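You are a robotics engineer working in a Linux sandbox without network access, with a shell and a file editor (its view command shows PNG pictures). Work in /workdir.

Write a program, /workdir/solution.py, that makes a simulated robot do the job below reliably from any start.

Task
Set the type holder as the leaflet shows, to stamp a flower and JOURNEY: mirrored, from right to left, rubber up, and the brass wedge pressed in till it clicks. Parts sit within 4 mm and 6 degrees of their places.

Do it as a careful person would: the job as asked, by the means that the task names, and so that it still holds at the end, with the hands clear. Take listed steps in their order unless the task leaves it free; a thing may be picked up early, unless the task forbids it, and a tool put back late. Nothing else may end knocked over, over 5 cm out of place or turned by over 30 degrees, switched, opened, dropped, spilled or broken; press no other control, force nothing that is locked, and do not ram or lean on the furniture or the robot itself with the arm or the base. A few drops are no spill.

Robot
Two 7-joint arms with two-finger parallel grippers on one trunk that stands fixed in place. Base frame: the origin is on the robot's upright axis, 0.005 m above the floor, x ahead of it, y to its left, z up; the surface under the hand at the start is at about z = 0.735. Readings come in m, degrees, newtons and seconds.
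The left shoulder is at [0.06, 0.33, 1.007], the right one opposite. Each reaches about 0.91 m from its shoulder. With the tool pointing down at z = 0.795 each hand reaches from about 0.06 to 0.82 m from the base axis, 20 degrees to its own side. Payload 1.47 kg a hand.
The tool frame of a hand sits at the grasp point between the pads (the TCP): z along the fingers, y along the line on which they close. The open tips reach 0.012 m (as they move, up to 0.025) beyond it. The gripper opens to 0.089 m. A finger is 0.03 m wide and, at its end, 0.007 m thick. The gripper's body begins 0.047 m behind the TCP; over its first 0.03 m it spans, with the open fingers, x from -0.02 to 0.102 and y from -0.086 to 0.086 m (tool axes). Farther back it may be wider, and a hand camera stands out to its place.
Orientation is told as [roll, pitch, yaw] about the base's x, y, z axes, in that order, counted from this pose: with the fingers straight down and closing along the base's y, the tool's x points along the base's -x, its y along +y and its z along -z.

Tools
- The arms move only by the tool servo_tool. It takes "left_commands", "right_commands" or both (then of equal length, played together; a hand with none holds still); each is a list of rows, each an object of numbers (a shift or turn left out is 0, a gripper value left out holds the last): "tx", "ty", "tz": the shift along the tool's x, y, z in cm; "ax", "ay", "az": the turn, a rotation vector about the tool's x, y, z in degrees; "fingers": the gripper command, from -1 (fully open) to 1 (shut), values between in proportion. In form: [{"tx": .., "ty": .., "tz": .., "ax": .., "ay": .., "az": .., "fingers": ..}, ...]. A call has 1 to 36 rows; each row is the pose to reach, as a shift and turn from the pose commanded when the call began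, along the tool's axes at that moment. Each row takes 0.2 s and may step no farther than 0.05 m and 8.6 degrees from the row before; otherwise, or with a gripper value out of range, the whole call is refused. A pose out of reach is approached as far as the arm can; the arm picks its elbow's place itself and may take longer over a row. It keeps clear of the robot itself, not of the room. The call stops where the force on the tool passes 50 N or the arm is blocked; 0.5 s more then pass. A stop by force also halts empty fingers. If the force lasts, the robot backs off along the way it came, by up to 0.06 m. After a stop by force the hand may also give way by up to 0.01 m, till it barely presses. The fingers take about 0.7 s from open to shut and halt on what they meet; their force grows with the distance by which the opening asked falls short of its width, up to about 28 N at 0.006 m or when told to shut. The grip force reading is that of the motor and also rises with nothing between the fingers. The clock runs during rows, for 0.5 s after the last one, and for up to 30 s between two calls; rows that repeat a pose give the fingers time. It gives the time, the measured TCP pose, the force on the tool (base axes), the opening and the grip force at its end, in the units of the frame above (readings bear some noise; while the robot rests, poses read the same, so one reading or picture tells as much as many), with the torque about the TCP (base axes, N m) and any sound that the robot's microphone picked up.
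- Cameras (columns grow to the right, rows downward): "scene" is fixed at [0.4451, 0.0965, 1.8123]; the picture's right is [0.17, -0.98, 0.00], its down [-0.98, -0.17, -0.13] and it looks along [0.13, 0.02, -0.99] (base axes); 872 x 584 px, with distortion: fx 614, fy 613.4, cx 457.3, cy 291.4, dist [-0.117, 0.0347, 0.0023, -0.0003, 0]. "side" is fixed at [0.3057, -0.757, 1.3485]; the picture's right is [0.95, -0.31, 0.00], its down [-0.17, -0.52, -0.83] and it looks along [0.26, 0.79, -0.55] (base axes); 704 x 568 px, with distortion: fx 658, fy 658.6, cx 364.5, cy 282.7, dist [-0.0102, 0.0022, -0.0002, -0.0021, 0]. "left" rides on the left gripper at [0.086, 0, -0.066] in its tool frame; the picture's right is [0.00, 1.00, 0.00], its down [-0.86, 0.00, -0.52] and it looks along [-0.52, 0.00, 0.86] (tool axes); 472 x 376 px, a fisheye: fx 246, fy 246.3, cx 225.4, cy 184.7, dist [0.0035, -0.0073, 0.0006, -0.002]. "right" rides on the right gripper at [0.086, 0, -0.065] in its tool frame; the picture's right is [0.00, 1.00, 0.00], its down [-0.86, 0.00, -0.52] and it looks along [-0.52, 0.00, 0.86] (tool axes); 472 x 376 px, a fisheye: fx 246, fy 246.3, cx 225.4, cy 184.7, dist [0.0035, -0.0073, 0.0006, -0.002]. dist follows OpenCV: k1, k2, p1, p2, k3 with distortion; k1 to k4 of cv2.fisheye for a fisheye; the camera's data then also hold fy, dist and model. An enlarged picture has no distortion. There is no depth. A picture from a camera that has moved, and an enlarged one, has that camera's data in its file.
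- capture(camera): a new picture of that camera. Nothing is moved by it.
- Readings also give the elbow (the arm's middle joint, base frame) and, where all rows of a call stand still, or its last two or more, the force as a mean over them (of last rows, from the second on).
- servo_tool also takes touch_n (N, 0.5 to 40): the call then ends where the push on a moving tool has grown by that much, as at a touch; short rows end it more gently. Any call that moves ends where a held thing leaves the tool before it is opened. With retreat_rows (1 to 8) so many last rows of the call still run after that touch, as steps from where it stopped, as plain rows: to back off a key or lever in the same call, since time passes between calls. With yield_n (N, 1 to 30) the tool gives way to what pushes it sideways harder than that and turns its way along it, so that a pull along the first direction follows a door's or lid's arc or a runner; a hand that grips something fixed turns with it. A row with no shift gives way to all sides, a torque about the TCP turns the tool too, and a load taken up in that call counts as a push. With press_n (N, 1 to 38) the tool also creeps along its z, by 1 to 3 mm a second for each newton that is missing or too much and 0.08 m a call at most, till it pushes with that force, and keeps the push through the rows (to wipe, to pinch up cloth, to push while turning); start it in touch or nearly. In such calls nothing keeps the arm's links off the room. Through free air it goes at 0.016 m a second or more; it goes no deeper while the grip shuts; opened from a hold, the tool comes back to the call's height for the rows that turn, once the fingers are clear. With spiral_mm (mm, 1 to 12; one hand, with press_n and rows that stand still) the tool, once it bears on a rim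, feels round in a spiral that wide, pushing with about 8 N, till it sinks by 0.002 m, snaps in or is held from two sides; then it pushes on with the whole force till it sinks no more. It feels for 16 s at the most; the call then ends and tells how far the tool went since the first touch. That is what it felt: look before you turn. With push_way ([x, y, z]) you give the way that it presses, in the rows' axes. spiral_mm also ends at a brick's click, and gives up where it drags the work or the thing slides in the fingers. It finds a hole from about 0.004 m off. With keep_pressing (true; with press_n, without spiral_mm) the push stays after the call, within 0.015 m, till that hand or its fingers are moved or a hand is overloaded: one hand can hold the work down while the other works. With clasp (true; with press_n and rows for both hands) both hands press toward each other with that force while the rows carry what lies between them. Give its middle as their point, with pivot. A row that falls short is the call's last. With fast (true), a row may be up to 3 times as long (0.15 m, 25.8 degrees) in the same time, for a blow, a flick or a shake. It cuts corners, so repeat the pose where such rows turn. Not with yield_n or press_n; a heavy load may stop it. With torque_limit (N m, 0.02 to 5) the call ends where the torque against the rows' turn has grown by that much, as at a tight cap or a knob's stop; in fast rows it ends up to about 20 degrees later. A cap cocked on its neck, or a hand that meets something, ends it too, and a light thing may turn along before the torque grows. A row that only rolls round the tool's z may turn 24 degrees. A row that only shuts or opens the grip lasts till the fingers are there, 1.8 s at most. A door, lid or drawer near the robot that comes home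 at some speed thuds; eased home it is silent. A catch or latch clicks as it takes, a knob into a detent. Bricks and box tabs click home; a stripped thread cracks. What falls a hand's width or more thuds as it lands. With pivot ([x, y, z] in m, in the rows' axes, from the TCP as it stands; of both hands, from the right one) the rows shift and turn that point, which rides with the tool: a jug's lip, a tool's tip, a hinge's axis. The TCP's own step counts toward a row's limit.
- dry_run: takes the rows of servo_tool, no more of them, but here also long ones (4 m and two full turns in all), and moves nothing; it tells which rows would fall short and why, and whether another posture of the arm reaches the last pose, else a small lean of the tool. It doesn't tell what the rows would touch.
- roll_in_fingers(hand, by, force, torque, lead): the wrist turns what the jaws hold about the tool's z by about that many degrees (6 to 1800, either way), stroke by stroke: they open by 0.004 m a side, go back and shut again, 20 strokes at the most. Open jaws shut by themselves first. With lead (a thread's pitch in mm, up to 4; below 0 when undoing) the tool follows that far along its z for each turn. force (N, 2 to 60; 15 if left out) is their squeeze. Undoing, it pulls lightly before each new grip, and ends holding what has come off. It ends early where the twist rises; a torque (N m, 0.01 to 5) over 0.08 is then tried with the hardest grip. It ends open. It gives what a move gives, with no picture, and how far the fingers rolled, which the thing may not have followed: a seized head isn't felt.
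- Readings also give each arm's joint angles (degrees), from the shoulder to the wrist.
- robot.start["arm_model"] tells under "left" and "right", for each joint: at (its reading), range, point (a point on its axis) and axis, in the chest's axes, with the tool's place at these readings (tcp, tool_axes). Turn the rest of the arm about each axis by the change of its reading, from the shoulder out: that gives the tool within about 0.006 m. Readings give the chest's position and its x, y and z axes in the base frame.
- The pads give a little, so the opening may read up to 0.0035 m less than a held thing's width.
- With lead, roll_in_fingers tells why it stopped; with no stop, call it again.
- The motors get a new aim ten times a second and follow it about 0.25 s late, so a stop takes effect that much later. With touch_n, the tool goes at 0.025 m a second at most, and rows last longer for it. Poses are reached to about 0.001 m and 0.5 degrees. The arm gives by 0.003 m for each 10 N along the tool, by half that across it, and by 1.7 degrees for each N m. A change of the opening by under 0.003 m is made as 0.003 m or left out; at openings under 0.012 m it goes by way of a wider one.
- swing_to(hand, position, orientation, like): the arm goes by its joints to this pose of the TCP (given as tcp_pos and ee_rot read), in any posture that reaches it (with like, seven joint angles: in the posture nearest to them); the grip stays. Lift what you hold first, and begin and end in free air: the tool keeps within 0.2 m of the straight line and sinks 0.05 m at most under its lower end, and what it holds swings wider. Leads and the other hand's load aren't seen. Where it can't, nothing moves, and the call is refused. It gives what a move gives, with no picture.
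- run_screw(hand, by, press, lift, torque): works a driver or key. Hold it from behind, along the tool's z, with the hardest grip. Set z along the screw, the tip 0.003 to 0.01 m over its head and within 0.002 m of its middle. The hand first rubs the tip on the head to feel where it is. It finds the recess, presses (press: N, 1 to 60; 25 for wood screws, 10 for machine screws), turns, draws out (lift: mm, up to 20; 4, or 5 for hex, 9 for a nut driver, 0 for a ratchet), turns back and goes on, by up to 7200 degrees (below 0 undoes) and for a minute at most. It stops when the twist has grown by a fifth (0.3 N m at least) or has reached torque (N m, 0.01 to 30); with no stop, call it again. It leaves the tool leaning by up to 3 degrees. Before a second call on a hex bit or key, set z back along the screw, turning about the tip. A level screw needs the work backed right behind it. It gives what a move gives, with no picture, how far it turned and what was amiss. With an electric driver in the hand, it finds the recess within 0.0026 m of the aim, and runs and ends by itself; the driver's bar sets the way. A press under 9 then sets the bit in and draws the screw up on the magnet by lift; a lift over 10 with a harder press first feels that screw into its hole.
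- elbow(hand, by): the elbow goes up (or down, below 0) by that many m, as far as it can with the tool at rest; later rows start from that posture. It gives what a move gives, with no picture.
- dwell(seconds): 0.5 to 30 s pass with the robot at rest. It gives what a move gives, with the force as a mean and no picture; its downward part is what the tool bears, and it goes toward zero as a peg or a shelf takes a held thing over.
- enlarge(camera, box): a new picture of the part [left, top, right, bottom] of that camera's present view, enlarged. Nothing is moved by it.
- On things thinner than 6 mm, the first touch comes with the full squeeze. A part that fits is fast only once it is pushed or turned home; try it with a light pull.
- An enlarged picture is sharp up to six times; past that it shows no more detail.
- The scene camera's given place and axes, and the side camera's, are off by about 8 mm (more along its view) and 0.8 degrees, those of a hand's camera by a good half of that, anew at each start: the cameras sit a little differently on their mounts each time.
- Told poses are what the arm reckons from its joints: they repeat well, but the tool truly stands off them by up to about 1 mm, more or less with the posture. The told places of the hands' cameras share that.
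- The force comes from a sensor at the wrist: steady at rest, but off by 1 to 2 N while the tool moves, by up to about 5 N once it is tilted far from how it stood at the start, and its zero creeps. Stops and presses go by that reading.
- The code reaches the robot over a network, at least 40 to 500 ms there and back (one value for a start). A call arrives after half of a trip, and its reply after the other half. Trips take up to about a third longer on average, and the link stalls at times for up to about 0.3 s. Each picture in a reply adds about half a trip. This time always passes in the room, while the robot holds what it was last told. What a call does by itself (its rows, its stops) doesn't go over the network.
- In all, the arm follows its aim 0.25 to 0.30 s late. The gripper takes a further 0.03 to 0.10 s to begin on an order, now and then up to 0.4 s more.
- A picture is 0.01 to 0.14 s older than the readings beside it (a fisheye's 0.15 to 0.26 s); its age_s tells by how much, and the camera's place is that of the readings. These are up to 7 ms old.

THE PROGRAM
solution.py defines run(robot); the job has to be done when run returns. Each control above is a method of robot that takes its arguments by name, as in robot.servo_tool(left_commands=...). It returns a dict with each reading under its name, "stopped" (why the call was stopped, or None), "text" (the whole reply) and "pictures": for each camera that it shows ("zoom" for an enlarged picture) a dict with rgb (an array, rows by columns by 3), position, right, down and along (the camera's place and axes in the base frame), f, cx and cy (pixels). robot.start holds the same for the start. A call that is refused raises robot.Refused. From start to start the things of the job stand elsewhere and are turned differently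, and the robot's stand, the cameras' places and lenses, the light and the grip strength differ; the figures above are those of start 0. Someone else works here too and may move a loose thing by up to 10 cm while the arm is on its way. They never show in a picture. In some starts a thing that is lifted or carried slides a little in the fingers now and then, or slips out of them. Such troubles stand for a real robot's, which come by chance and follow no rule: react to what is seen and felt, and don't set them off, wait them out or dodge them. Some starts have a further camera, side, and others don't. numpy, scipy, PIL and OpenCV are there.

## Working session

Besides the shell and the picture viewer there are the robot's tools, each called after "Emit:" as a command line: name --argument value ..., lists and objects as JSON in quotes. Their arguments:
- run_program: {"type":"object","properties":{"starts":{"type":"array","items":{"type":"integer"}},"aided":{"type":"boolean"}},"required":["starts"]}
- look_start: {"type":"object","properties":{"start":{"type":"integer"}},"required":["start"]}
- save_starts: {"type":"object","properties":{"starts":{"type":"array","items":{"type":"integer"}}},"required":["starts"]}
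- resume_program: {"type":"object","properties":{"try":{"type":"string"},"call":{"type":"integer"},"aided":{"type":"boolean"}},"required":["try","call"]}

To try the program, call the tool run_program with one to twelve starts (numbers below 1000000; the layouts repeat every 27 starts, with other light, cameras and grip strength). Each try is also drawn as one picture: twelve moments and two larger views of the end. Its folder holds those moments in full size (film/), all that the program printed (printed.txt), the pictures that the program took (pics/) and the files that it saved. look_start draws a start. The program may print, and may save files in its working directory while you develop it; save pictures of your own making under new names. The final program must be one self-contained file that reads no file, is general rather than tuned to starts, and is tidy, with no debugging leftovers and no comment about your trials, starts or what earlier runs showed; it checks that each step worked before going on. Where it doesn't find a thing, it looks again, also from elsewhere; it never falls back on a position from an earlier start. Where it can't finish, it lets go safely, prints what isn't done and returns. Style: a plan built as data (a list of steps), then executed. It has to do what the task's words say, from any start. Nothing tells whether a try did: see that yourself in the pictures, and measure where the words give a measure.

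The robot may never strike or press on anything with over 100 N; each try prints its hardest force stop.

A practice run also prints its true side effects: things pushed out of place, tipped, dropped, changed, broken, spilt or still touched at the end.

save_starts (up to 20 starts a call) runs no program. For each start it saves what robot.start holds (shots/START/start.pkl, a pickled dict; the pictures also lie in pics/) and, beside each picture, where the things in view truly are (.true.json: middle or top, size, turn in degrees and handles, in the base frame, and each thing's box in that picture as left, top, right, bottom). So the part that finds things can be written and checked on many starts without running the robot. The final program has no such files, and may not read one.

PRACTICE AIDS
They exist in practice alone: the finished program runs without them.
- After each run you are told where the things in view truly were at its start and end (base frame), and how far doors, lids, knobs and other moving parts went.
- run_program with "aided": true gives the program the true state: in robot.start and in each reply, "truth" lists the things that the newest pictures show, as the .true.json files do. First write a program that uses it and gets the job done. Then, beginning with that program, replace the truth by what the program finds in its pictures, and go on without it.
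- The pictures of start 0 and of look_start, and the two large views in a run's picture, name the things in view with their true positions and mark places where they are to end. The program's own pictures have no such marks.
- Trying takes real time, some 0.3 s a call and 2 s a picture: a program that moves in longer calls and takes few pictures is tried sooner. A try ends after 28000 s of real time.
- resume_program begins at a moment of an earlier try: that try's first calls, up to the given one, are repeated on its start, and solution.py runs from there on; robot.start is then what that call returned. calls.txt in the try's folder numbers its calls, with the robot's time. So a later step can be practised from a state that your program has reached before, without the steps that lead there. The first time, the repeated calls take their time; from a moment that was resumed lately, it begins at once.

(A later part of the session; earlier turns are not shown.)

View /workdir/runs/002_start0/pics/001_zoom.png

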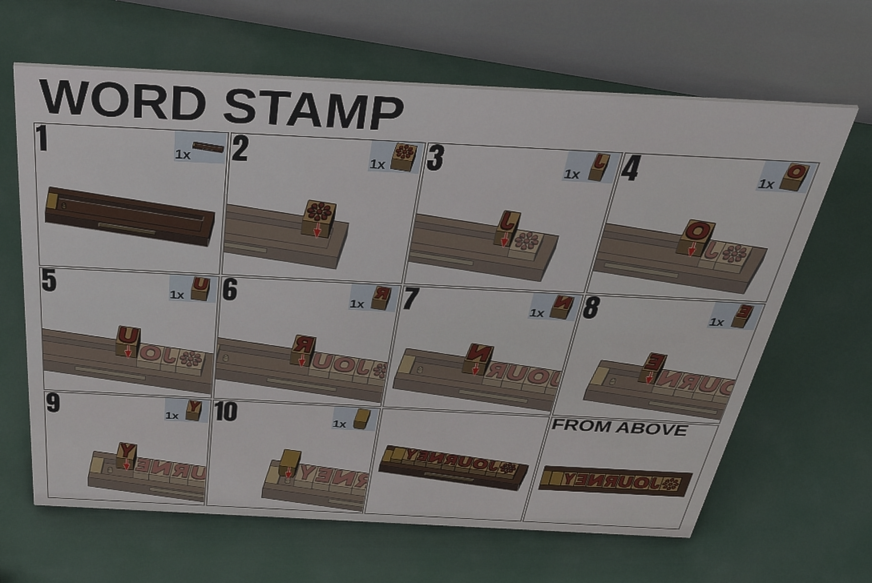

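View /workdir/runs/002_start0/pics/002_zoom.png

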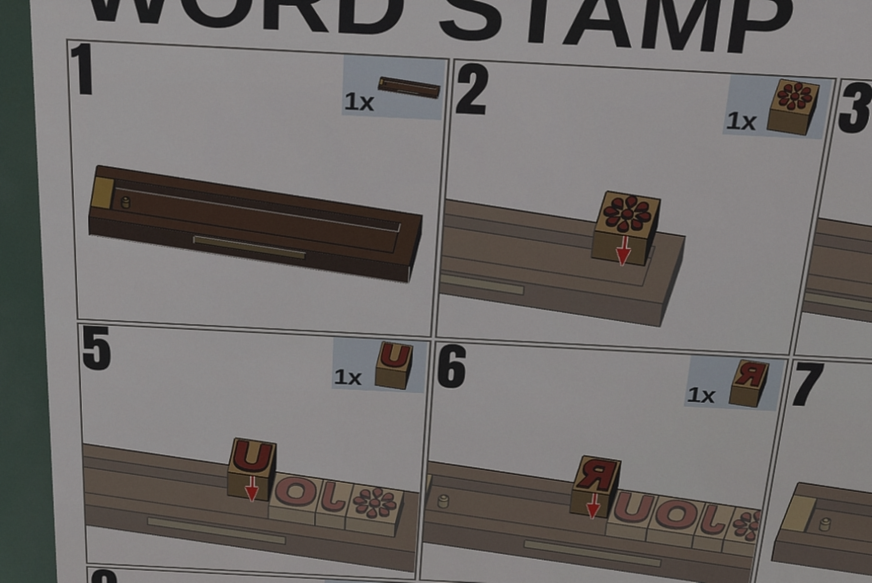

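View /workdir/runs/002_start0/pics/004_zoom.png

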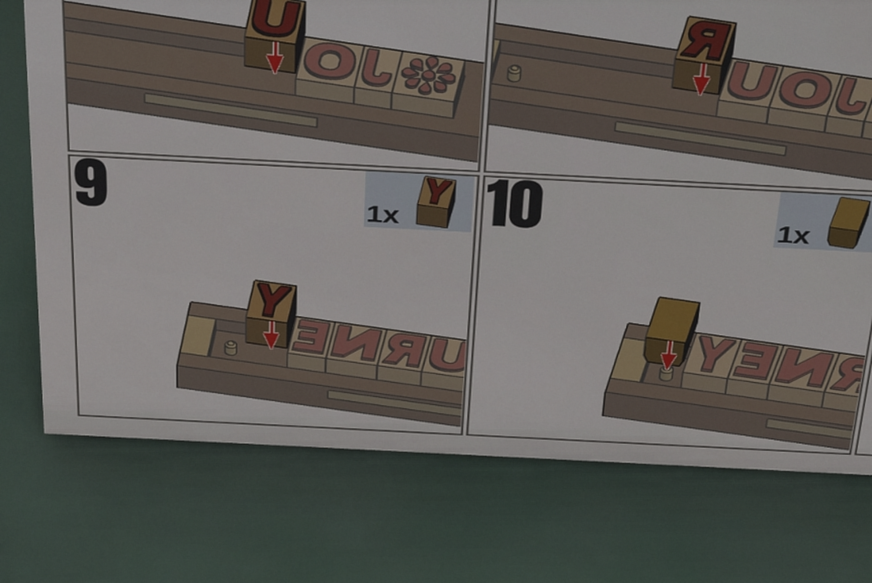

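View /workdir/runs/002_start0/pics/005_zoom.png

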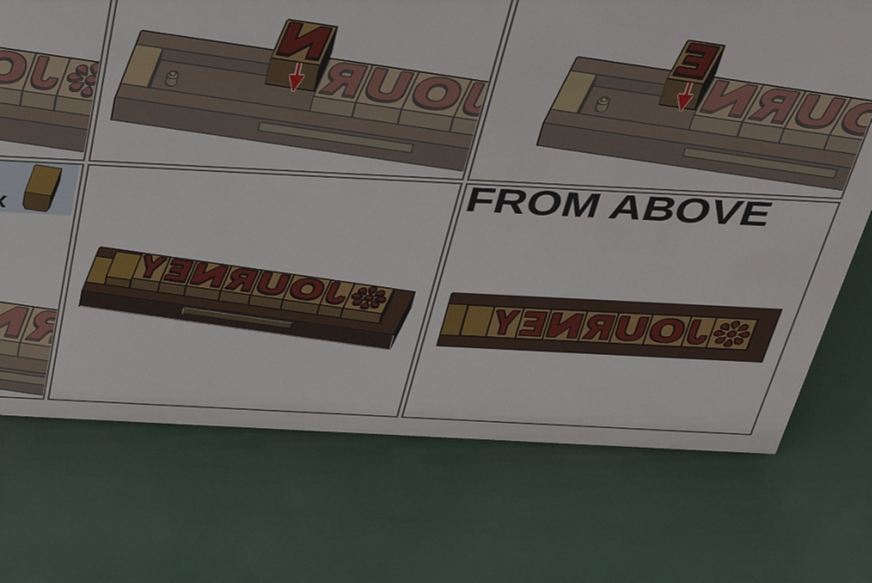

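View /workdir/runs/002_start0/pics/006_zoom.png

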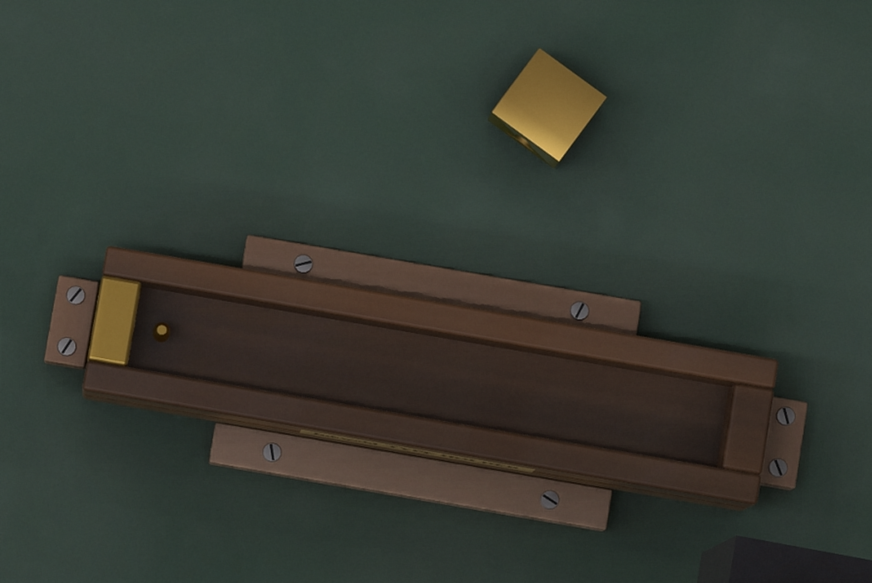

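View /workdir/runs/002_start0/pics/007_zoom.png

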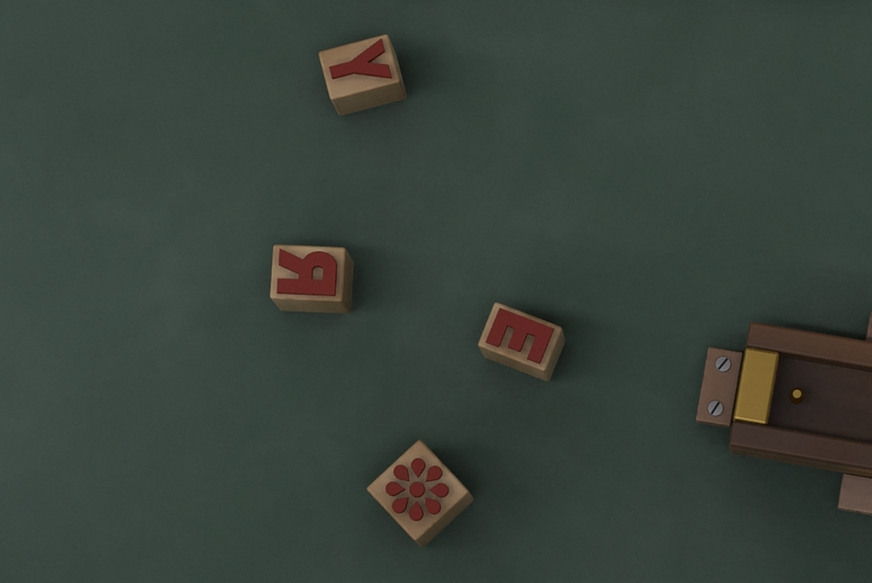

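View /workdir/runs/002_start0/pics/008_zoom.png

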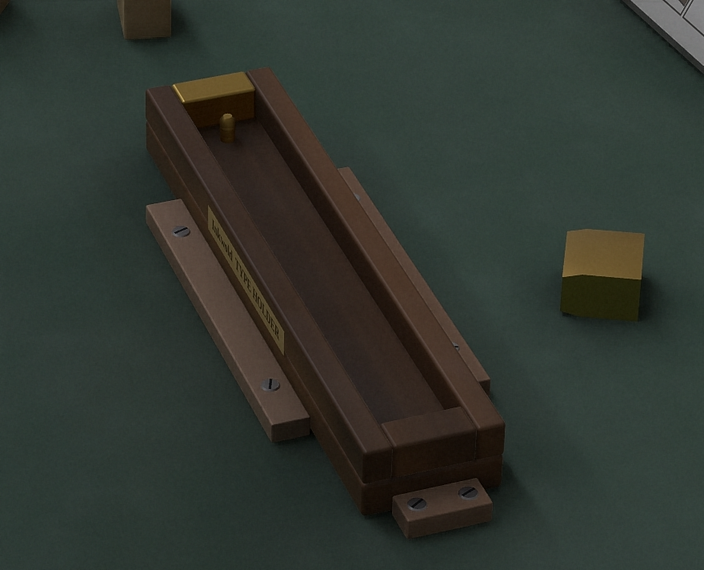

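View /workdir/runs/002_start0/film.png

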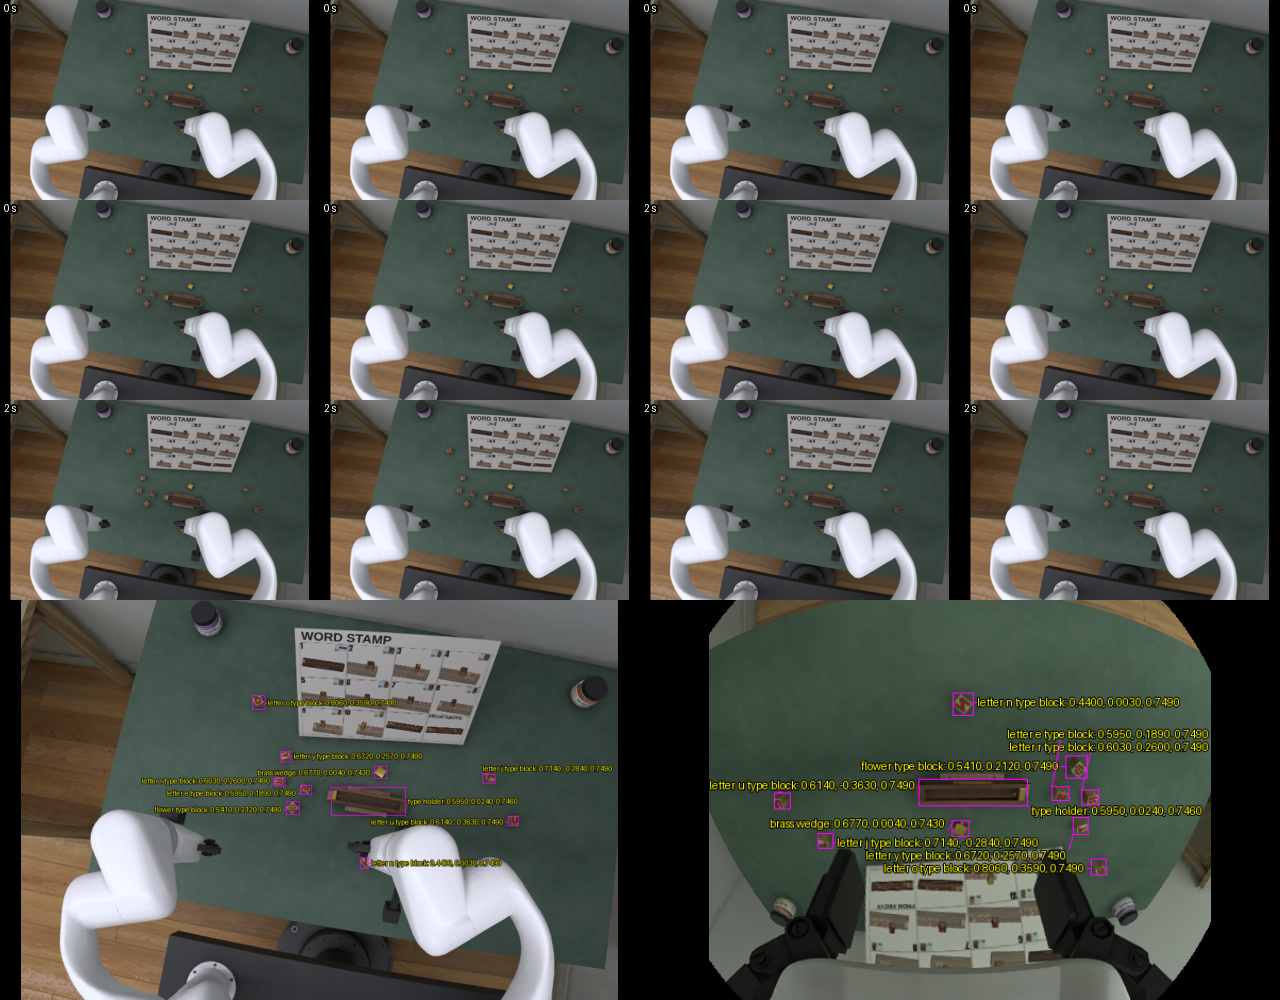

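```bash
cd /workdir; cat > /tmp/t.py <<'EOF'
import json,glob,pickle
for s in range(20):
    T={}
    for f in glob.glob(f'shots/{s}/pics/*.true.json'):
        for t in json.load(open(f))['things']: T[t['name']]=t
    st=pickle.load(open(f'shots/{s}/start.pkl','rb'))
    print('== start',s,list(st['pictures']), st['left_tcp_pos'], st['left_ee_rot'], st['right_tcp_pos'], st['right_ee_rot'], st['pictures']['scene']['position'], st['pictures']['scene']['along'], st['pictures']['scene']['f'], st['pictures']['scene']['rgb'].shape)
    for k in sorted(T):
        t=T[k]; print('   ',k[:22].ljust(22),t['centre'],t['size'],t['yaw'],t['tilt'],t['foot_top_z'], {a:b for a,b in t.items() if a not in ('name','centre','size','yaw','tilt','foot_top_z','box')})
EOF
python3 /tmp/t.py
```

```text
== start 0 ['scene', 'right', 'left', 'side'] [0.4132, 0.371, 1.024] [0.0, 0.0, 0.0] [0.4628, -0.0168, 1.0704] [0.0, 0.0, 0.0] [0.4451 0.0965 1.8123] [ 0.1317  0.0232 -0.991 ] 614.0 (584, 872, 3)
    brass wedge            [0.677, 0.004, 0.743] [0.015, 0.023, 0.022] -26.0 90 [0.735, 0.75] {}
    flower type block      [0.541, 0.212, 0.749] [0.023, 0.023, 0.027] 144.0 0 [0.735, 0.762] {}
    letter e type block    [0.595, 0.189, 0.749] [0.015, 0.023, 0.027] -11.0 0 [0.735, 0.762] {}
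    letter j type block    [0.714, -0.284, 0.749] [0.014, 0.023, 0.027] 168.0 0 [0.735, 0.762] {}
    letter n type block    [0.44, 0.003, 0.749] [0.02, 0.023, 0.027] 143.0 0 [0.735, 0.762] {}
    letter o type block    [0.806, 0.359, 0.749] [0.022, 0.023, 0.027] 40.0 0 [0.735, 0.762] {}
    letter r type block    [0.603, 0.26, 0.749] [0.018, 0.023, 0.027] -172.0 0 [0.735, 0.762] {}
    letter u type block    [0.614, -0.363, 0.749] [0.019, 0.023, 0.027] -81.0 0 [0.735, 0.762] {}
    letter y type block    [0.672, 0.257, 0.749] [0.017, 0.023, 0.027] -154.0 0 [0.735, 0.762] {}
    type holder            [0.595, 0.024, 0.746] [0.187, 0.041, 0.022] -89.0 0 [0.735, 0.757] {}
== start 1 ['scene', 'right', 'left', 'side'] [0.4309, 0.1691, 1.039] [0.0, 0.1, 0.1] [0.597, -0.2758, 0.9879] [-0.1, 0.1, -0.2] [0.0227 0.0386 2.0291] [ 0.322  -0.1402 -0.9363] 728.2 (584, 872, 3)
    brass wedge            [0.674, 0.076, 0.749] [0.015, 0.024, 0.023] 177.0 90 [0.742, 0.757] {}
    flower type block      [0.472, 0.02, 0.755] [0.024, 0.024, 0.027] -125.0 0 [0.742, 0.769] {}
    leaflet                [0.801, -0.194, 0.88] [0.438, 0.201, 0.276] -87.0 0 [0.742, 1.018] {}
    letter e type block    [0.444, -0.109, 0.755] [0.016, 0.024, 0.027] -37.0 0 [0.742, 0.769] {}
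    letter j type block    [0.597, -0.345, 0.755] [0.014, 0.024, 0.027] -49.0 0 [0.742, 0.769] {}
    letter n type block    [0.467, -0.197, 0.755] [0.021, 0.024, 0.027] 1.0 0 [0.742, 0.769] {}
    letter o type block    [0.584, -0.266, 0.755] [0.022, 0.024, 0.027] -107.0 0 [0.742, 0.769] {}
    letter r type block    [0.472, 0.093, 0.755] [0.018, 0.024, 0.027] 4.0 0 [0.742, 0.769] {}
    letter u type block    [0.571, -0.544, 0.755] [0.019, 0.024, 0.027] -94.0 0 [0.742, 0.769] {}
    letter y type block    [0.378, -0.1, 0.755] [0.017, 0.024, 0.027] -10.0 0 [0.742, 0.769] {}
    type holder            [0.537, -0.132, 0.753] [0.19, 0.041, 0.023] -91.0 0 [0.742, 0.764] {}
== start 2 ['scene', 'right', 'left', 'side'] [0.3974, 0.2379, 1.0649] [0.1, 0.0, 0.0] [0.4482, -0.1177, 1.036] [-0.1, -0.1, -0.1] [ 0.6394 -0.0847  1.7582] [-0.0971  0.0464 -0.9942] 552.9 (584, 872, 3)
    brass wedge            [0.618, 0.178, 0.753] [0.015, 0.024, 0.023] 45.0 90 [0.745, 0.76] {}
    flower type block      [0.462, 0.027, 0.759] [0.024, 0.024, 0.028] -39.0 0 [0.745, 0.773] {}
    letter e type block    [0.673, 0.059, 0.759] [0.016, 0.024, 0.028] -166.0 0 [0.745, 0.773] {}
    letter j type block    [0.478, -0.113, 0.759] [0.014, 0.024, 0.028] -23.0 0 [0.745, 0.773] {}
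    letter n type block    [0.431, -0.207, 0.759] [0.021, 0.024, 0.028] -178.0 0 [0.745, 0.773] {}
    letter o type block    [0.582, 0.125, 0.759] [0.022, 0.024, 0.028] -38.0 0 [0.745, 0.773] {}
    letter r type block    [0.628, -0.156, 0.759] [0.018, 0.024, 0.028] 103.0 0 [0.745, 0.773] {}
    letter u type block    [0.571, -0.144, 0.759] [0.02, 0.024, 0.028] -7.0 0 [0.745, 0.773] {}
    letter y type block    [0.665, 0.119, 0.759] [0.017, 0.024, 0.028] -14.0 0 [0.745, 0.773] {}
    type holder            [0.623, -0.018, 0.756] [0.192, 0.042, 0.023] -87.0 0 [0.745, 0.768] {}
== start 3 ['scene', 'right', 'left', 'side'] [0.4457, 0.1237, 1.0268] [0.1, 0.0, 0.0] [0.4993, -0.306, 1.0167] [-0.2, 0.0, 0.0] [0.1638 0.2202 2.016 ] [ 0.3128 -0.2399 -0.919 ] 728.2 (584, 872, 3)
    brass wedge            [0.721, 0.076, 0.756] [0.016, 0.025, 0.024] -67.0 90 [0.748, 0.764] {}
    flower type block      [0.8, 0.079, 0.762] [0.025, 0.025, 0.029] 129.0 0 [0.748, 0.777] {}
    leaflet                [0.822, -0.209, 0.88] [0.418, 0.192, 0.264] -92.0 0 [0.748, 1.012] {}
    letter e type block    [0.453, -0.141, 0.762] [0.016, 0.025, 0.029] 127.0 0 [0.748, 0.777] {}
    letter j type block    [0.627, -0.35, 0.762] [0.015, 0.025, 0.029] 165.0 0 [0.748, 0.777] {}
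    letter n type block    [0.479, -0.214, 0.762] [0.022, 0.025, 0.029] -53.0 0 [0.748, 0.777] {}
    letter o type block    [0.676, -0.148, 0.762] [0.023, 0.025, 0.029] -135.0 0 [0.748, 0.777] {}
    letter r type block    [0.473, 0.015, 0.762] [0.019, 0.025, 0.029] -42.0 0 [0.748, 0.777] {}
    letter u type block    [0.635, -0.296, 0.762] [0.02, 0.025, 0.029] -42.0 0 [0.748, 0.777] {}
    letter y type block    [0.704, 0.209, 0.762] [0.018, 0.025, 0.029] 117.0 0 [0.748, 0.777] {}
    type holder            [0.571, -0.11, 0.76] [0.201, 0.044, 0.024] -92.0 0 [0.748, 0.772] {}
== start 4 ['scene', 'right', 'left', 'side'] [0.3729, 0.1195, 1.081] [0.0, 0.0, 0.0] [0.4115, -0.2118, 1.0206] [0.0, 0.0, 0.0] [0.3695 0.0126 1.697 ] [ 0.23   -0.0196 -0.973 ] 728.2 (584, 872, 3)
    brass wedge            [0.688, 0.031, 0.75] [0.015, 0.024, 0.023] 133.0 90 [0.743, 0.758] {}
    flower type block      [0.636, -0.04, 0.757] [0.024, 0.024, 0.028] -82.0 0 [0.743, 0.77] {}
    letter e type block    [0.674, -0.258, 0.757] [0.016, 0.024, 0.028] 155.0 0 [0.743, 0.77] {}
    letter j type block    [0.53, -0.218, 0.757] [0.014, 0.024, 0.028] -116.0 0 [0.743, 0.77] {}
    letter n type block    [0.481, -0.098, 0.757] [0.021, 0.024, 0.028] -39.0 0 [0.743, 0.77] {}
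    letter o type block    [0.597, 0.201, 0.757] [0.022, 0.024, 0.028] 94.0 0 [0.743, 0.77] {}
    letter r type block    [0.541, 0.233, 0.757] [0.018, 0.024, 0.028] -23.0 0 [0.743, 0.77] {}
    letter u type block    [0.531, -0.308, 0.757] [0.019, 0.024, 0.028] -142.0 0 [0.743, 0.77] {}
    letter y type block    [0.544, 0.103, 0.757] [0.017, 0.024, 0.028] -72.0 0 [0.743, 0.77] {}
    type holder            [0.58, -0.145, 0.754] [0.192, 0.042, 0.023] -86.0 0 [0.743, 0.766] {}
== start 5 ['scene', 'right', 'left', 'side'] [0.4179, 0.1995, 1.0801] [0.3, 0.0, -0.1] [0.3414, -0.6149, 1.0004] [0.0, 0.0, 0.0] [ 0.3424 -0.2175  1.8009] [ 0.2917  0.1646 -0.9422] 728.2 (584, 872, 3)
    brass wedge            [0.562, 0.162, 0.741] [0.016, 0.024, 0.023] -158.0 90 [0.733, 0.749] {}
    flower type block      [0.719, -0.021, 0.748] [0.024, 0.024, 0.028] 83.0 0 [0.733, 0.762] {}
    letter e type block    [0.727, -0.15, 0.748] [0.016, 0.024, 0.028] -127.0 0 [0.733, 0.762] {}
    letter j type block    [0.724, -0.242, 0.748] [0.015, 0.024, 0.028] -65.0 0 [0.733, 0.762] {}
    letter n type block    [0.736, -0.453, 0.748] [0.021, 0.024, 0.028] 23.0 0 [0.733, 0.762] {}
    letter o type block    [0.566, 0.109, 0.748] [0.023, 0.024, 0.028] 158.0 0 [0.733, 0.762] {}
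    letter r type block    [0.674, -0.148, 0.748] [0.019, 0.024, 0.028] 61.0 0 [0.733, 0.762] {}
    letter u type block    [0.578, -0.319, 0.748] [0.02, 0.024, 0.028] -145.0 0 [0.733, 0.762] {}
    letter y type block    [0.533, 0.004, 0.748] [0.017, 0.024, 0.028] -98.0 0 [0.733, 0.762] {}
== start 6 ['scene', 'right', 'left', 'side'] [0.4703, 0.2524, 0.9952] [-0.1, 0.0, -0.1] [0.4387, -0.148, 1.0389] [0.0, 0.0, 0.0] [0.362  0.0144 1.7742] [ 0.1358 -0.0532 -0.9893] 528.0 (584, 872, 3)
    brass wedge            [0.634, 0.129, 0.742] [0.015, 0.023, 0.023] 22.0 90 [0.735, 0.75] {}
    flower type block      [0.482, -0.019, 0.748] [0.023, 0.023, 0.027] 177.0 0 [0.735, 0.762] {}
    letter e type block    [0.692, -0.074, 0.748] [0.015, 0.023, 0.027] 89.0 0 [0.735, 0.762] {}
    letter j type block    [0.724, -0.114, 0.748] [0.014, 0.023, 0.027] -95.0 0 [0.735, 0.762] {}
    letter n type block    [0.562, -0.248, 0.748] [0.021, 0.023, 0.027] 30.0 0 [0.735, 0.762] {}
    letter o type block    [0.43, 0.033, 0.748] [0.022, 0.023, 0.027] 117.0 0 [0.735, 0.762] {}
    letter r type block    [0.719, 0.104, 0.748] [0.018, 0.023, 0.027] 160.0 0 [0.735, 0.762] {}
    letter u type block    [0.712, -0.267, 0.748] [0.019, 0.023, 0.027] 55.0 0 [0.735, 0.762] {}
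    letter y type block    [0.639, 0.047, 0.748] [0.017, 0.023, 0.027] 161.0 0 [0.735, 0.762] {}
    type holder            [0.602, -0.111, 0.746] [0.189, 0.041, 0.023] -95.0 0 [0.735, 0.757] {}
== start 7 ['scene', 'right', 'left', 'side'] [0.4198, 0.1952, 1.0818] [0.1, 0.1, 0.1] [0.4397, -0.146, 0.9945] [0.0, 0.0, 0.0] [ 0.591  -0.2539  1.7454] [-0.1015  0.1236 -0.9871] 590.7 (584, 872, 3)
    brass wedge            [0.661, 0.165, 0.74] [0.015, 0.024, 0.023] 121.0 90 [0.733, 0.748] {}
    flower type block      [0.619, 0.122, 0.747] [0.024, 0.024, 0.028] -1.0 0 [0.733, 0.761] {}
    leaflet                [0.851, -0.157, 0.869] [0.432, 0.198, 0.273] -91.0 0 [0.733, 1.005] {}
    letter e type block    [0.438, -0.227, 0.747] [0.016, 0.024, 0.028] 125.0 0 [0.733, 0.761] {}
    letter j type block    [0.657, -0.435, 0.747] [0.014, 0.024, 0.028] 91.0 0 [0.733, 0.761] {}
    letter n type block    [0.595, -0.314, 0.747] [0.021, 0.024, 0.028] -35.0 0 [0.733, 0.761] {}
    letter o type block    [0.567, 0.051, 0.747] [0.023, 0.024, 0.028] 164.0 0 [0.733, 0.761] {}
    letter r type block    [0.651, -0.009, 0.747] [0.018, 0.024, 0.028] -174.0 0 [0.733, 0.761] {}
    letter u type block    [0.568, -0.419, 0.747] [0.02, 0.024, 0.028] -21.0 0 [0.733, 0.761] {}
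    letter y type block    [0.473, -0.129, 0.747] [0.017, 0.024, 0.028] -144.0 0 [0.733, 0.761] {}
    type holder            [0.578, -0.132, 0.744] [0.195, 0.042, 0.023] -93.0 0 [0.733, 0.756] {}
== start 8 ['scene', 'right', 'left', 'side'] [0.5206, 0.0849, 1.0187] [0.0, 0.0, 0.0] [0.4379, -0.3366, 1.0229] [0.0, 0.0, 0.1] [0.3978 0.0112 1.7639] [ 0.1453 -0.1748 -0.9738] 646.1 (584, 872, 3)
    brass wedge            [0.806, 0.1, 0.756] [0.016, 0.024, 0.023] 52.0 90 [0.748, 0.764] {}
    flower type block      [0.491, -0.061, 0.762] [0.024, 0.024, 0.028] -117.0 0 [0.748, 0.776] {}
    letter e type block    [0.48, -0.296, 0.762] [0.016, 0.024, 0.028] -84.0 0 [0.748, 0.776] {}
    letter j type block    [0.715, -0.161, 0.762] [0.015, 0.024, 0.028] 114.0 0 [0.748, 0.776] {}
    letter n type block    [0.587, -0.41, 0.762] [0.021, 0.024, 0.028] 33.0 0 [0.748, 0.776] {}
    letter o type block    [0.477, -0.137, 0.762] [0.023, 0.024, 0.028] -83.0 0 [0.748, 0.776] {}
    letter r type block    [0.696, -0.071, 0.762] [0.019, 0.024, 0.028] 96.0 0 [0.748, 0.776] {}
    letter u type block    [0.69, -0.366, 0.762] [0.02, 0.024, 0.028] -9.0 0 [0.748, 0.776] {}
    letter y type block    [0.646, 0.052, 0.762] [0.017, 0.024, 0.028] 123.0 0 [0.748, 0.776] {}
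    type holder            [0.593, -0.115, 0.76] [0.196, 0.043, 0.023] -96.0 0 [0.748, 0.771] {}
== start 9 ['scene', 'right', 'left', 'side'] [0.4451, 0.1267, 1.0548] [0.0, 0.0, 0.1] [0.4412, -0.2655, 1.0132] [0.0, 0.0, 0.0] [ 0.2147 -0.1179  1.6839] [ 0.3459  0.112  -0.9316] 641.5 (584, 872, 3)
    brass wedge            [0.664, -0.011, 0.754] [0.016, 0.025, 0.024] 62.0 90 [0.746, 0.762] {}
    flower type block      [0.48, -0.027, 0.761] [0.025, 0.025, 0.029] 9.0 0 [0.746, 0.775] {}
    letter e type block    [0.666, -0.126, 0.761] [0.016, 0.025, 0.029] 21.0 0 [0.746, 0.775] {}
    letter j type block    [0.67, -0.243, 0.761] [0.015, 0.025, 0.029] 6.0 0 [0.746, 0.775] {}
    letter n type block    [0.643, -0.305, 0.761] [0.022, 0.025, 0.029] -101.0 0 [0.746, 0.775] {}
    letter o type block    [0.516, -0.181, 0.761] [0.023, 0.025, 0.029] 13.0 0 [0.746, 0.775] {}
    letter r type block    [0.673, 0.215, 0.761] [0.019, 0.025, 0.029] 103.0 0 [0.746, 0.775] {}
    letter u type block    [0.588, -0.25, 0.761] [0.02, 0.025, 0.029] -166.0 0 [0.746, 0.775] {}
    letter y type block    [0.612, 0.174, 0.761] [0.018, 0.025, 0.029] -141.0 0 [0.746, 0.775] {}
    type holder            [0.579, -0.103, 0.758] [0.198, 0.043, 0.024] -90.0 0 [0.746, 0.77] {}
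== start 10 ['scene', 'right', 'left', 'side'] [0.4309, 0.1692, 1.0213] [0.0, 0.0, 0.1] [0.4647, -0.1839, 1.0582] [0.0, 0.0, 0.1] [0.3211 0.0779 1.6495] [ 0.2458 -0.1603 -0.956 ] 594.9 (584, 872, 3)
    brass wedge            [0.622, 0.066, 0.75] [0.016, 0.025, 0.024] 104.0 90 [0.742, 0.758] {}
    flower type block      [0.63, 0.01, 0.756] [0.025, 0.025, 0.028] -19.0 0 [0.742, 0.77] {}
    leaflet                [0.832, -0.089, 0.882] [0.445, 0.204, 0.281] -91.0 0 [0.742, 1.023] {}
    letter e type block    [0.645, -0.048, 0.756] [0.016, 0.025, 0.028] 102.0 0 [0.742, 0.77] {}
    letter j type block    [0.397, -0.285, 0.756] [0.015, 0.025, 0.028] -63.0 0 [0.742, 0.77] {}
    letter n type block    [0.525, -0.263, 0.756] [0.022, 0.025, 0.028] 89.0 0 [0.742, 0.77] {}
    letter o type block    [0.567, 0.14, 0.756] [0.023, 0.025, 0.028] -23.0 0 [0.742, 0.77] {}
    letter r type block    [0.522, 0.042, 0.756] [0.019, 0.025, 0.028] 10.0 0 [0.742, 0.77] {}
    letter u type block    [0.631, -0.214, 0.756] [0.02, 0.025, 0.028] -141.0 0 [0.742, 0.77] {}
    letter y type block    [0.516, 0.149, 0.756] [0.017, 0.025, 0.028] 94.0 0 [0.742, 0.77] {}
    type holder            [0.574, -0.097, 0.754] [0.198, 0.043, 0.024] -91.0 0 [0.742, 0.765] {}
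== start 11 ['scene', 'right', 'left', 'side'] [0.374, 0.1174, 1.0701] [0.0, 0.0, 0.0] [0.4631, -0.2158, 0.9713] [0.0, 0.0, -0.1] [ 0.2738 -0.0777  1.6627] [ 0.3262  0.0168 -0.9452] 728.2 (584, 872, 3)
    brass wedge            [0.594, 0.157, 0.739] [0.016, 0.025, 0.024] 81.0 90 [0.731, 0.747] {}
    flower type block      [0.525, 0.151, 0.745] [0.025, 0.025, 0.029] 151.0 0 [0.731, 0.76] {}
    letter e type block    [0.693, -0.265, 0.745] [0.016, 0.025, 0.029] -159.0 0 [0.731, 0.76] {}
    letter j type block    [0.419, -0.03, 0.745] [0.015, 0.025, 0.029] -107.0 0 [0.731, 0.76] {}
    letter n type block    [0.506, -0.115, 0.745] [0.022, 0.025, 0.029] 177.0 0 [0.731, 0.76] {}
    letter o type block    [0.63, 0.026, 0.745] [0.023, 0.025, 0.029] 179.0 0 [0.731, 0.76] {}
    letter r type block    [0.572, -0.186, 0.745] [0.019, 0.025, 0.029] -106.0 0 [0.731, 0.76] {}
    letter u type block    [0.664, -0.163, 0.745] [0.02, 0.025, 0.029] 72.0 0 [0.731, 0.76] {}
    letter y type block    [0.485, 0.23, 0.745] [0.018, 0.025, 0.029] 170.0 0 [0.731, 0.76] {}
    type holder            [0.558, -0.02, 0.743] [0.199, 0.043, 0.024] -85.0 0 [0.731, 0.755] {}
== start 12 ['scene', 'right', 'left', 'side'] [0.5168, 0.2217, 0.9782] [0.0, 0.0, 0.0] [0.4473, -0.119, 1.037] [0.0, 0.0, 0.0] [ 0.8431 -0.1166  2.041 ] [-0.2785  0.0895 -0.9562] 728.2 (584, 872, 3)
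    brass wedge            [0.643, 0.158, 0.739] [0.016, 0.025, 0.024] -62.0 90 [0.731, 0.747] {}
    flower type block      [0.672, 0.261, 0.746] [0.025, 0.025, 0.029] -109.0 0 [0.731, 0.76] {}
    leaflet                [0.836, 0.036, 0.863] [0.417, 0.191, 0.263] -86.0 0 [0.731, 0.995] {}
    letter e type block    [0.407, -0.248, 0.746] [0.016, 0.025, 0.029] 45.0 0 [0.731, 0.76] {}
    letter j type block    [0.586, -0.221, 0.746] [0.015, 0.025, 0.029] 47.0 0 [0.731, 0.76] {}
    letter n type block    [0.472, -0.039, 0.746] [0.022, 0.025, 0.029] 58.0 0 [0.731, 0.76] {}
    letter o type block    [0.662, 0.081, 0.746] [0.023, 0.025, 0.029] -40.0 0 [0.731, 0.76] {}
    letter r type block    [0.654, -0.089, 0.746] [0.019, 0.025, 0.029] 127.0 0 [0.731, 0.76] {}
    letter u type block    [0.543, -0.152, 0.746] [0.02, 0.025, 0.029] -115.0 0 [0.731, 0.76] {}
    letter y type block    [0.499, 0.276, 0.746] [0.018, 0.025, 0.029] 93.0 0 [0.731, 0.76] {}
    type holder            [0.57, 0.002, 0.743] [0.201, 0.044, 0.024] -90.0 0 [0.731, 0.755] {}
== start 13 ['scene', 'right', 'left', 'side'] [0.4339, 0.1614, 1.0453] [-0.1, -0.1, 0.2] [0.4222, -0.1893, 1.0597] [0.0, 0.0, 0.0] [0.5871 0.0413 1.7691] [ 0.0115 -0.0385 -0.9992] 539.6 (584, 872, 3)
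    brass wedge            [0.584, 0.066, 0.743] [0.016, 0.024, 0.024] -65.0 90 [0.735, 0.751] {}
    flower type block      [0.531, -0.126, 0.75] [0.024, 0.024, 0.028] -94.0 0 [0.735, 0.764] {}
    letter e type block    [0.676, -0.248, 0.75] [0.016, 0.024, 0.028] 157.0 0 [0.735, 0.764] {}
    letter j type block    [0.405, -0.233, 0.75] [0.015, 0.024, 0.028] -15.0 0 [0.735, 0.764] {}
    letter n type block    [0.652, -0.003, 0.75] [0.022, 0.024, 0.028] 27.0 0 [0.735, 0.764] {}
    letter o type block    [0.706, -0.086, 0.75] [0.023, 0.024, 0.028] -179.0 0 [0.735, 0.764] {}
    letter r type block    [0.651, 0.302, 0.75] [0.019, 0.024, 0.028] -126.0 0 [0.735, 0.764] {}
    letter u type block    [0.635, -0.398, 0.75] [0.02, 0.024, 0.028] 114.0 0 [0.735, 0.764] {}
    letter y type block    [0.582, 0.162, 0.75] [0.017, 0.024, 0.028] 56.0 0 [0.735, 0.764] {}
    type holder            [0.596, -0.086, 0.747] [0.197, 0.043, 0.024] -84.0 0 [0.735, 0.759] {}
== start 14 ['scene', 'right', 'left', 'side'] [0.4175, 0.1993, 1.079] [0.0, 0.0, 0.0] [0.4152, -0.2041, 1.03] [0.0, 0.0, 0.0] [ 0.4065 -0.2014  1.7082] [ 0.2562  0.2018 -0.9453] 667.5 (584, 872, 3)
    brass wedge            [0.658, 0.085, 0.744] [0.015, 0.024, 0.023] -55.0 90 [0.736, 0.751] {}
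    flower type block      [0.537, 0.043, 0.75] [0.024, 0.024, 0.028] 166.0 0 [0.736, 0.764] {}
    letter e type block    [0.593, 0.003, 0.75] [0.016, 0.024, 0.028] -32.0 0 [0.736, 0.764] {}
    letter j type block    [0.622, -0.373, 0.75] [0.014, 0.024, 0.028] 95.0 0 [0.736, 0.764] {}
    letter n type block    [0.722, -0.172, 0.75] [0.021, 0.024, 0.028] 159.0 0 [0.736, 0.764] {}
    letter o type block    [0.799, 0.125, 0.75] [0.023, 0.024, 0.028] -83.0 0 [0.736, 0.764] {}
    letter r type block    [0.733, -0.114, 0.75] [0.018, 0.024, 0.028] -150.0 0 [0.736, 0.764] {}
    letter u type block    [0.642, -0.29, 0.75] [0.02, 0.024, 0.028] -73.0 0 [0.736, 0.764] {}
    letter y type block    [0.507, 0.14, 0.75] [0.017, 0.024, 0.028] 173.0 0 [0.736, 0.764] {}
    type holder            [0.618, -0.151, 0.748] [0.194, 0.042, 0.023] -91.0 0 [0.736, 0.759] {}
== start 15 ['scene', 'right', 'left', 'side'] [0.4418, 0.1383, 0.993] [0.0, 0.0, 0.0] [0.4592, -0.29, 0.9977] [0.0, 0.0, 0.0] [ 0.3904 -0.1503  1.7383] [ 0.2094  0.0256 -0.9775] 713.4 (584, 872, 3)
    brass wedge            [0.728, -0.055, 0.742] [0.016, 0.025, 0.024] -139.0 90 [0.734, 0.75] {}
    flower type block      [0.574, -0.009, 0.749] [0.025, 0.025, 0.029] 140.0 0 [0.734, 0.763] {}
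    letter e type block    [0.581, -0.174, 0.749] [0.016, 0.025, 0.029] 4.0 0 [0.734, 0.763] {}
    letter j type block    [0.77, -0.207, 0.749] [0.015, 0.025, 0.029] -62.0 0 [0.734, 0.763] {}
    letter n type block    [0.687, -0.251, 0.749] [0.022, 0.025, 0.029] -104.0 0 [0.734, 0.763] {}
    letter o type block    [0.762, -0.149, 0.749] [0.023, 0.025, 0.029] 149.0 0 [0.734, 0.763] {}
    letter r type block    [0.58, 0.134, 0.749] [0.019, 0.025, 0.029] 120.0 0 [0.734, 0.763] {}
    letter u type block    [0.688, -0.491, 0.749] [0.02, 0.025, 0.029] -23.0 0 [0.734, 0.763] {}
    letter y type block    [0.69, 0.134, 0.749] [0.018, 0.025, 0.029] 19.0 0 [0.734, 0.763] {}
    type holder            [0.645, -0.078, 0.746] [0.198, 0.043, 0.024] -84.0 0 [0.734, 0.758] {}
== start 16 ['scene', 'right', 'left', 'side'] [0.4309, 0.1691, 1.0303] [0.0, 0.0, 0.1] [0.4456, -0.2517, 1.0087] [0.0, 0.0, 0.0] [ 0.1947 -0.3592  2.0946] [ 0.2681  0.2057 -0.9412] 728.2 (584, 872, 3)
    brass wedge            [0.625, 0.045, 0.75] [0.015, 0.023, 0.022] 3.0 90 [0.743, 0.758] {}
    flower type block      [0.493, -0.079, 0.756] [0.023, 0.023, 0.027] -32.0 0 [0.743, 0.77] {}
    letter e type block    [0.729, -0.27, 0.756] [0.015, 0.023, 0.027] -93.0 0 [0.743, 0.77] {}
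    letter j type block    [0.767, -0.443, 0.756] [0.014, 0.023, 0.027] 124.0 0 [0.743, 0.77] {}
    letter n type block    [0.707, -0.021, 0.756] [0.021, 0.023, 0.027] -125.0 0 [0.743, 0.77] {}
    letter o type block    [0.519, 0.235, 0.756] [0.022, 0.023, 0.027] -42.0 0 [0.743, 0.77] {}
    letter r type block    [0.474, 0.01, 0.756] [0.018, 0.023, 0.027] -31.0 0 [0.743, 0.77] {}
    letter u type block    [0.501, -0.289, 0.756] [0.019, 0.023, 0.027] -138.0 0 [0.743, 0.77] {}
    letter y type block    [0.379, 0.024, 0.756] [0.017, 0.023, 0.027] 41.0 0 [0.743, 0.77] {}
    type holder            [0.621, -0.113, 0.754] [0.188, 0.041, 0.022] -84.0 0 [0.743, 0.765] {}
== start 17 ['scene', 'right', 'left', 'side'] [0.3689, 0.1319, 1.0754] [0.0, 0.0, 0.0] [0.4354, -0.1574, 1.0439] [-0.2, 0.0, 0.0] [ 0.2793 -0.0365  1.7377] [ 0.2812  0.0606 -0.9577] 728.2 (584, 872, 3)
    brass wedge            [0.648, 0.034, 0.752] [0.015, 0.023, 0.022] -110.0 90 [0.745, 0.76] {}
    flower type block      [0.678, -0.056, 0.758] [0.023, 0.023, 0.027] -80.0 0 [0.745, 0.772] {}
    letter e type block    [0.658, -0.116, 0.758] [0.015, 0.023, 0.027] 92.0 0 [0.745, 0.772] {}
    letter j type block    [0.345, -0.109, 0.758] [0.014, 0.023, 0.027] 109.0 0 [0.745, 0.772] {}
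    letter n type block    [0.616, -0.033, 0.758] [0.02, 0.023, 0.027] 77.0 0 [0.745, 0.772] {}
    letter o type block    [0.534, 0.229, 0.758] [0.022, 0.023, 0.027] -77.0 0 [0.745, 0.772] {}
    letter r type block    [0.616, 0.084, 0.758] [0.018, 0.023, 0.027] 160.0 0 [0.745, 0.772] {}
    letter u type block    [0.581, -0.432, 0.758] [0.019, 0.023, 0.027] 19.0 0 [0.745, 0.772] {}
    letter y type block    [0.647, 0.264, 0.758] [0.017, 0.023, 0.027] 97.0 0 [0.745, 0.772] {}
    type holder            [0.557, -0.029, 0.756] [0.187, 0.041, 0.022] -90.0 0 [0.745, 0.767] {}
== start 18 ['scene', 'right', 'left', 'side'] [0.4176, 0.2002, 1.0231] [-0.1, 0.0, 0.0] [0.4421, -0.1363, 1.0365] [0.0, 0.0, 0.0] [ 0.5687 -0.0334  1.7166] [-6.750e-02 -6.000e-04 -9.977e-01] 545.4 (584, 872, 3)
    brass wedge            [0.681, 0.082, 0.748] [0.015, 0.023, 0.022] -32.0 90 [0.74, 0.755] {}
    flower type block      [0.601, 0.259, 0.754] [0.023, 0.023, 0.027] -17.0 0 [0.74, 0.767] {}
    letter e type block    [0.504, 0.06, 0.754] [0.015, 0.023, 0.027] -9.0 0 [0.74, 0.767] {}
    letter j type block    [0.507, -0.278, 0.754] [0.014, 0.023, 0.027] 31.0 0 [0.74, 0.767] {}
    letter n type block    [0.497, -0.154, 0.754] [0.021, 0.023, 0.027] -32.0 0 [0.74, 0.767] {}
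    letter o type block    [0.618, 0.13, 0.754] [0.022, 0.023, 0.027] -179.0 0 [0.74, 0.767] {}
    letter r type block    [0.462, -0.034, 0.754] [0.018, 0.023, 0.027] 22.0 0 [0.74, 0.767] {}
    letter u type block    [0.592, -0.261, 0.754] [0.019, 0.023, 0.027] 100.0 0 [0.74, 0.767] {}
    letter y type block    [0.714, 0.196, 0.754] [0.017, 0.023, 0.027] 100.0 0 [0.74, 0.767] {}
    type holder            [0.59, -0.096, 0.751] [0.189, 0.041, 0.022] -85.0 0 [0.74, 0.763] {}
== start 19 ['scene', 'right', 'left', 'side'] [0.4951, 0.0953, 0.9821] [0.0, 0.0, 0.0] [0.4395, -0.3034, 0.9907] [0.0, 0.0, 0.0] [ 0.3208 -0.0481  1.6967] [ 0.168  -0.0285 -0.9854] 565.0 (584, 872, 3)
    brass wedge            [0.506, -0.022, 0.75] [0.015, 0.024, 0.023] -128.0 90 [0.743, 0.758] {}
    flower type block      [0.436, 0.045, 0.756] [0.024, 0.024, 0.027] 6.0 0 [0.743, 0.77] {}
    leaflet                [0.843, -0.058, 0.871] [0.406, 0.186, 0.256] -88.0 0 [0.743, 0.999] {}
    letter e type block    [0.67, -0.239, 0.756] [0.016, 0.024, 0.027] -102.0 0 [0.743, 0.77] {}
    letter j type block    [0.652, -0.078, 0.756] [0.014, 0.024, 0.027] 95.0 0 [0.743, 0.77] {}
    letter n type block    [0.399, -0.184, 0.756] [0.021, 0.024, 0.027] 5.0 0 [0.743, 0.77] {}
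    letter o type block    [0.445, -0.085, 0.756] [0.022, 0.024, 0.027] 121.0 0 [0.743, 0.77] {}
    letter r type block    [0.665, -0.15, 0.756] [0.018, 0.024, 0.027] 112.0 0 [0.743, 0.77] {}
    letter u type block    [0.543, -0.237, 0.756] [0.019, 0.024, 0.027] 58.0 0 [0.743, 0.77] {}
    letter y type block    [0.515, 0.143, 0.756] [0.017, 0.024, 0.027] 8.0 0 [0.743, 0.77] {}
    type holder            [0.563, -0.099, 0.754] [0.19, 0.041, 0.023] -96.0 0 [0.743, 0.765] {}
```

```bash
cd /workdir; mkdir -p my; python3 -c "
from PIL import Image
import pickle
for g in range(2):
    im=Image.new('RGB',(3*654,4*438))
    for i in range(12):
        s=g*12+i
        if s>=20: break
        st=pickle.load(open(f'shots/{s}/start.pkl','rb'))
        im.paste(Image.fromarray(st['pictures']['scene']['rgb']).resize((654,438)),((i%3)*654,(i//3)*438))
    im.save(f'my/scenes{g}.png')
"
```

```text
(no output)
```

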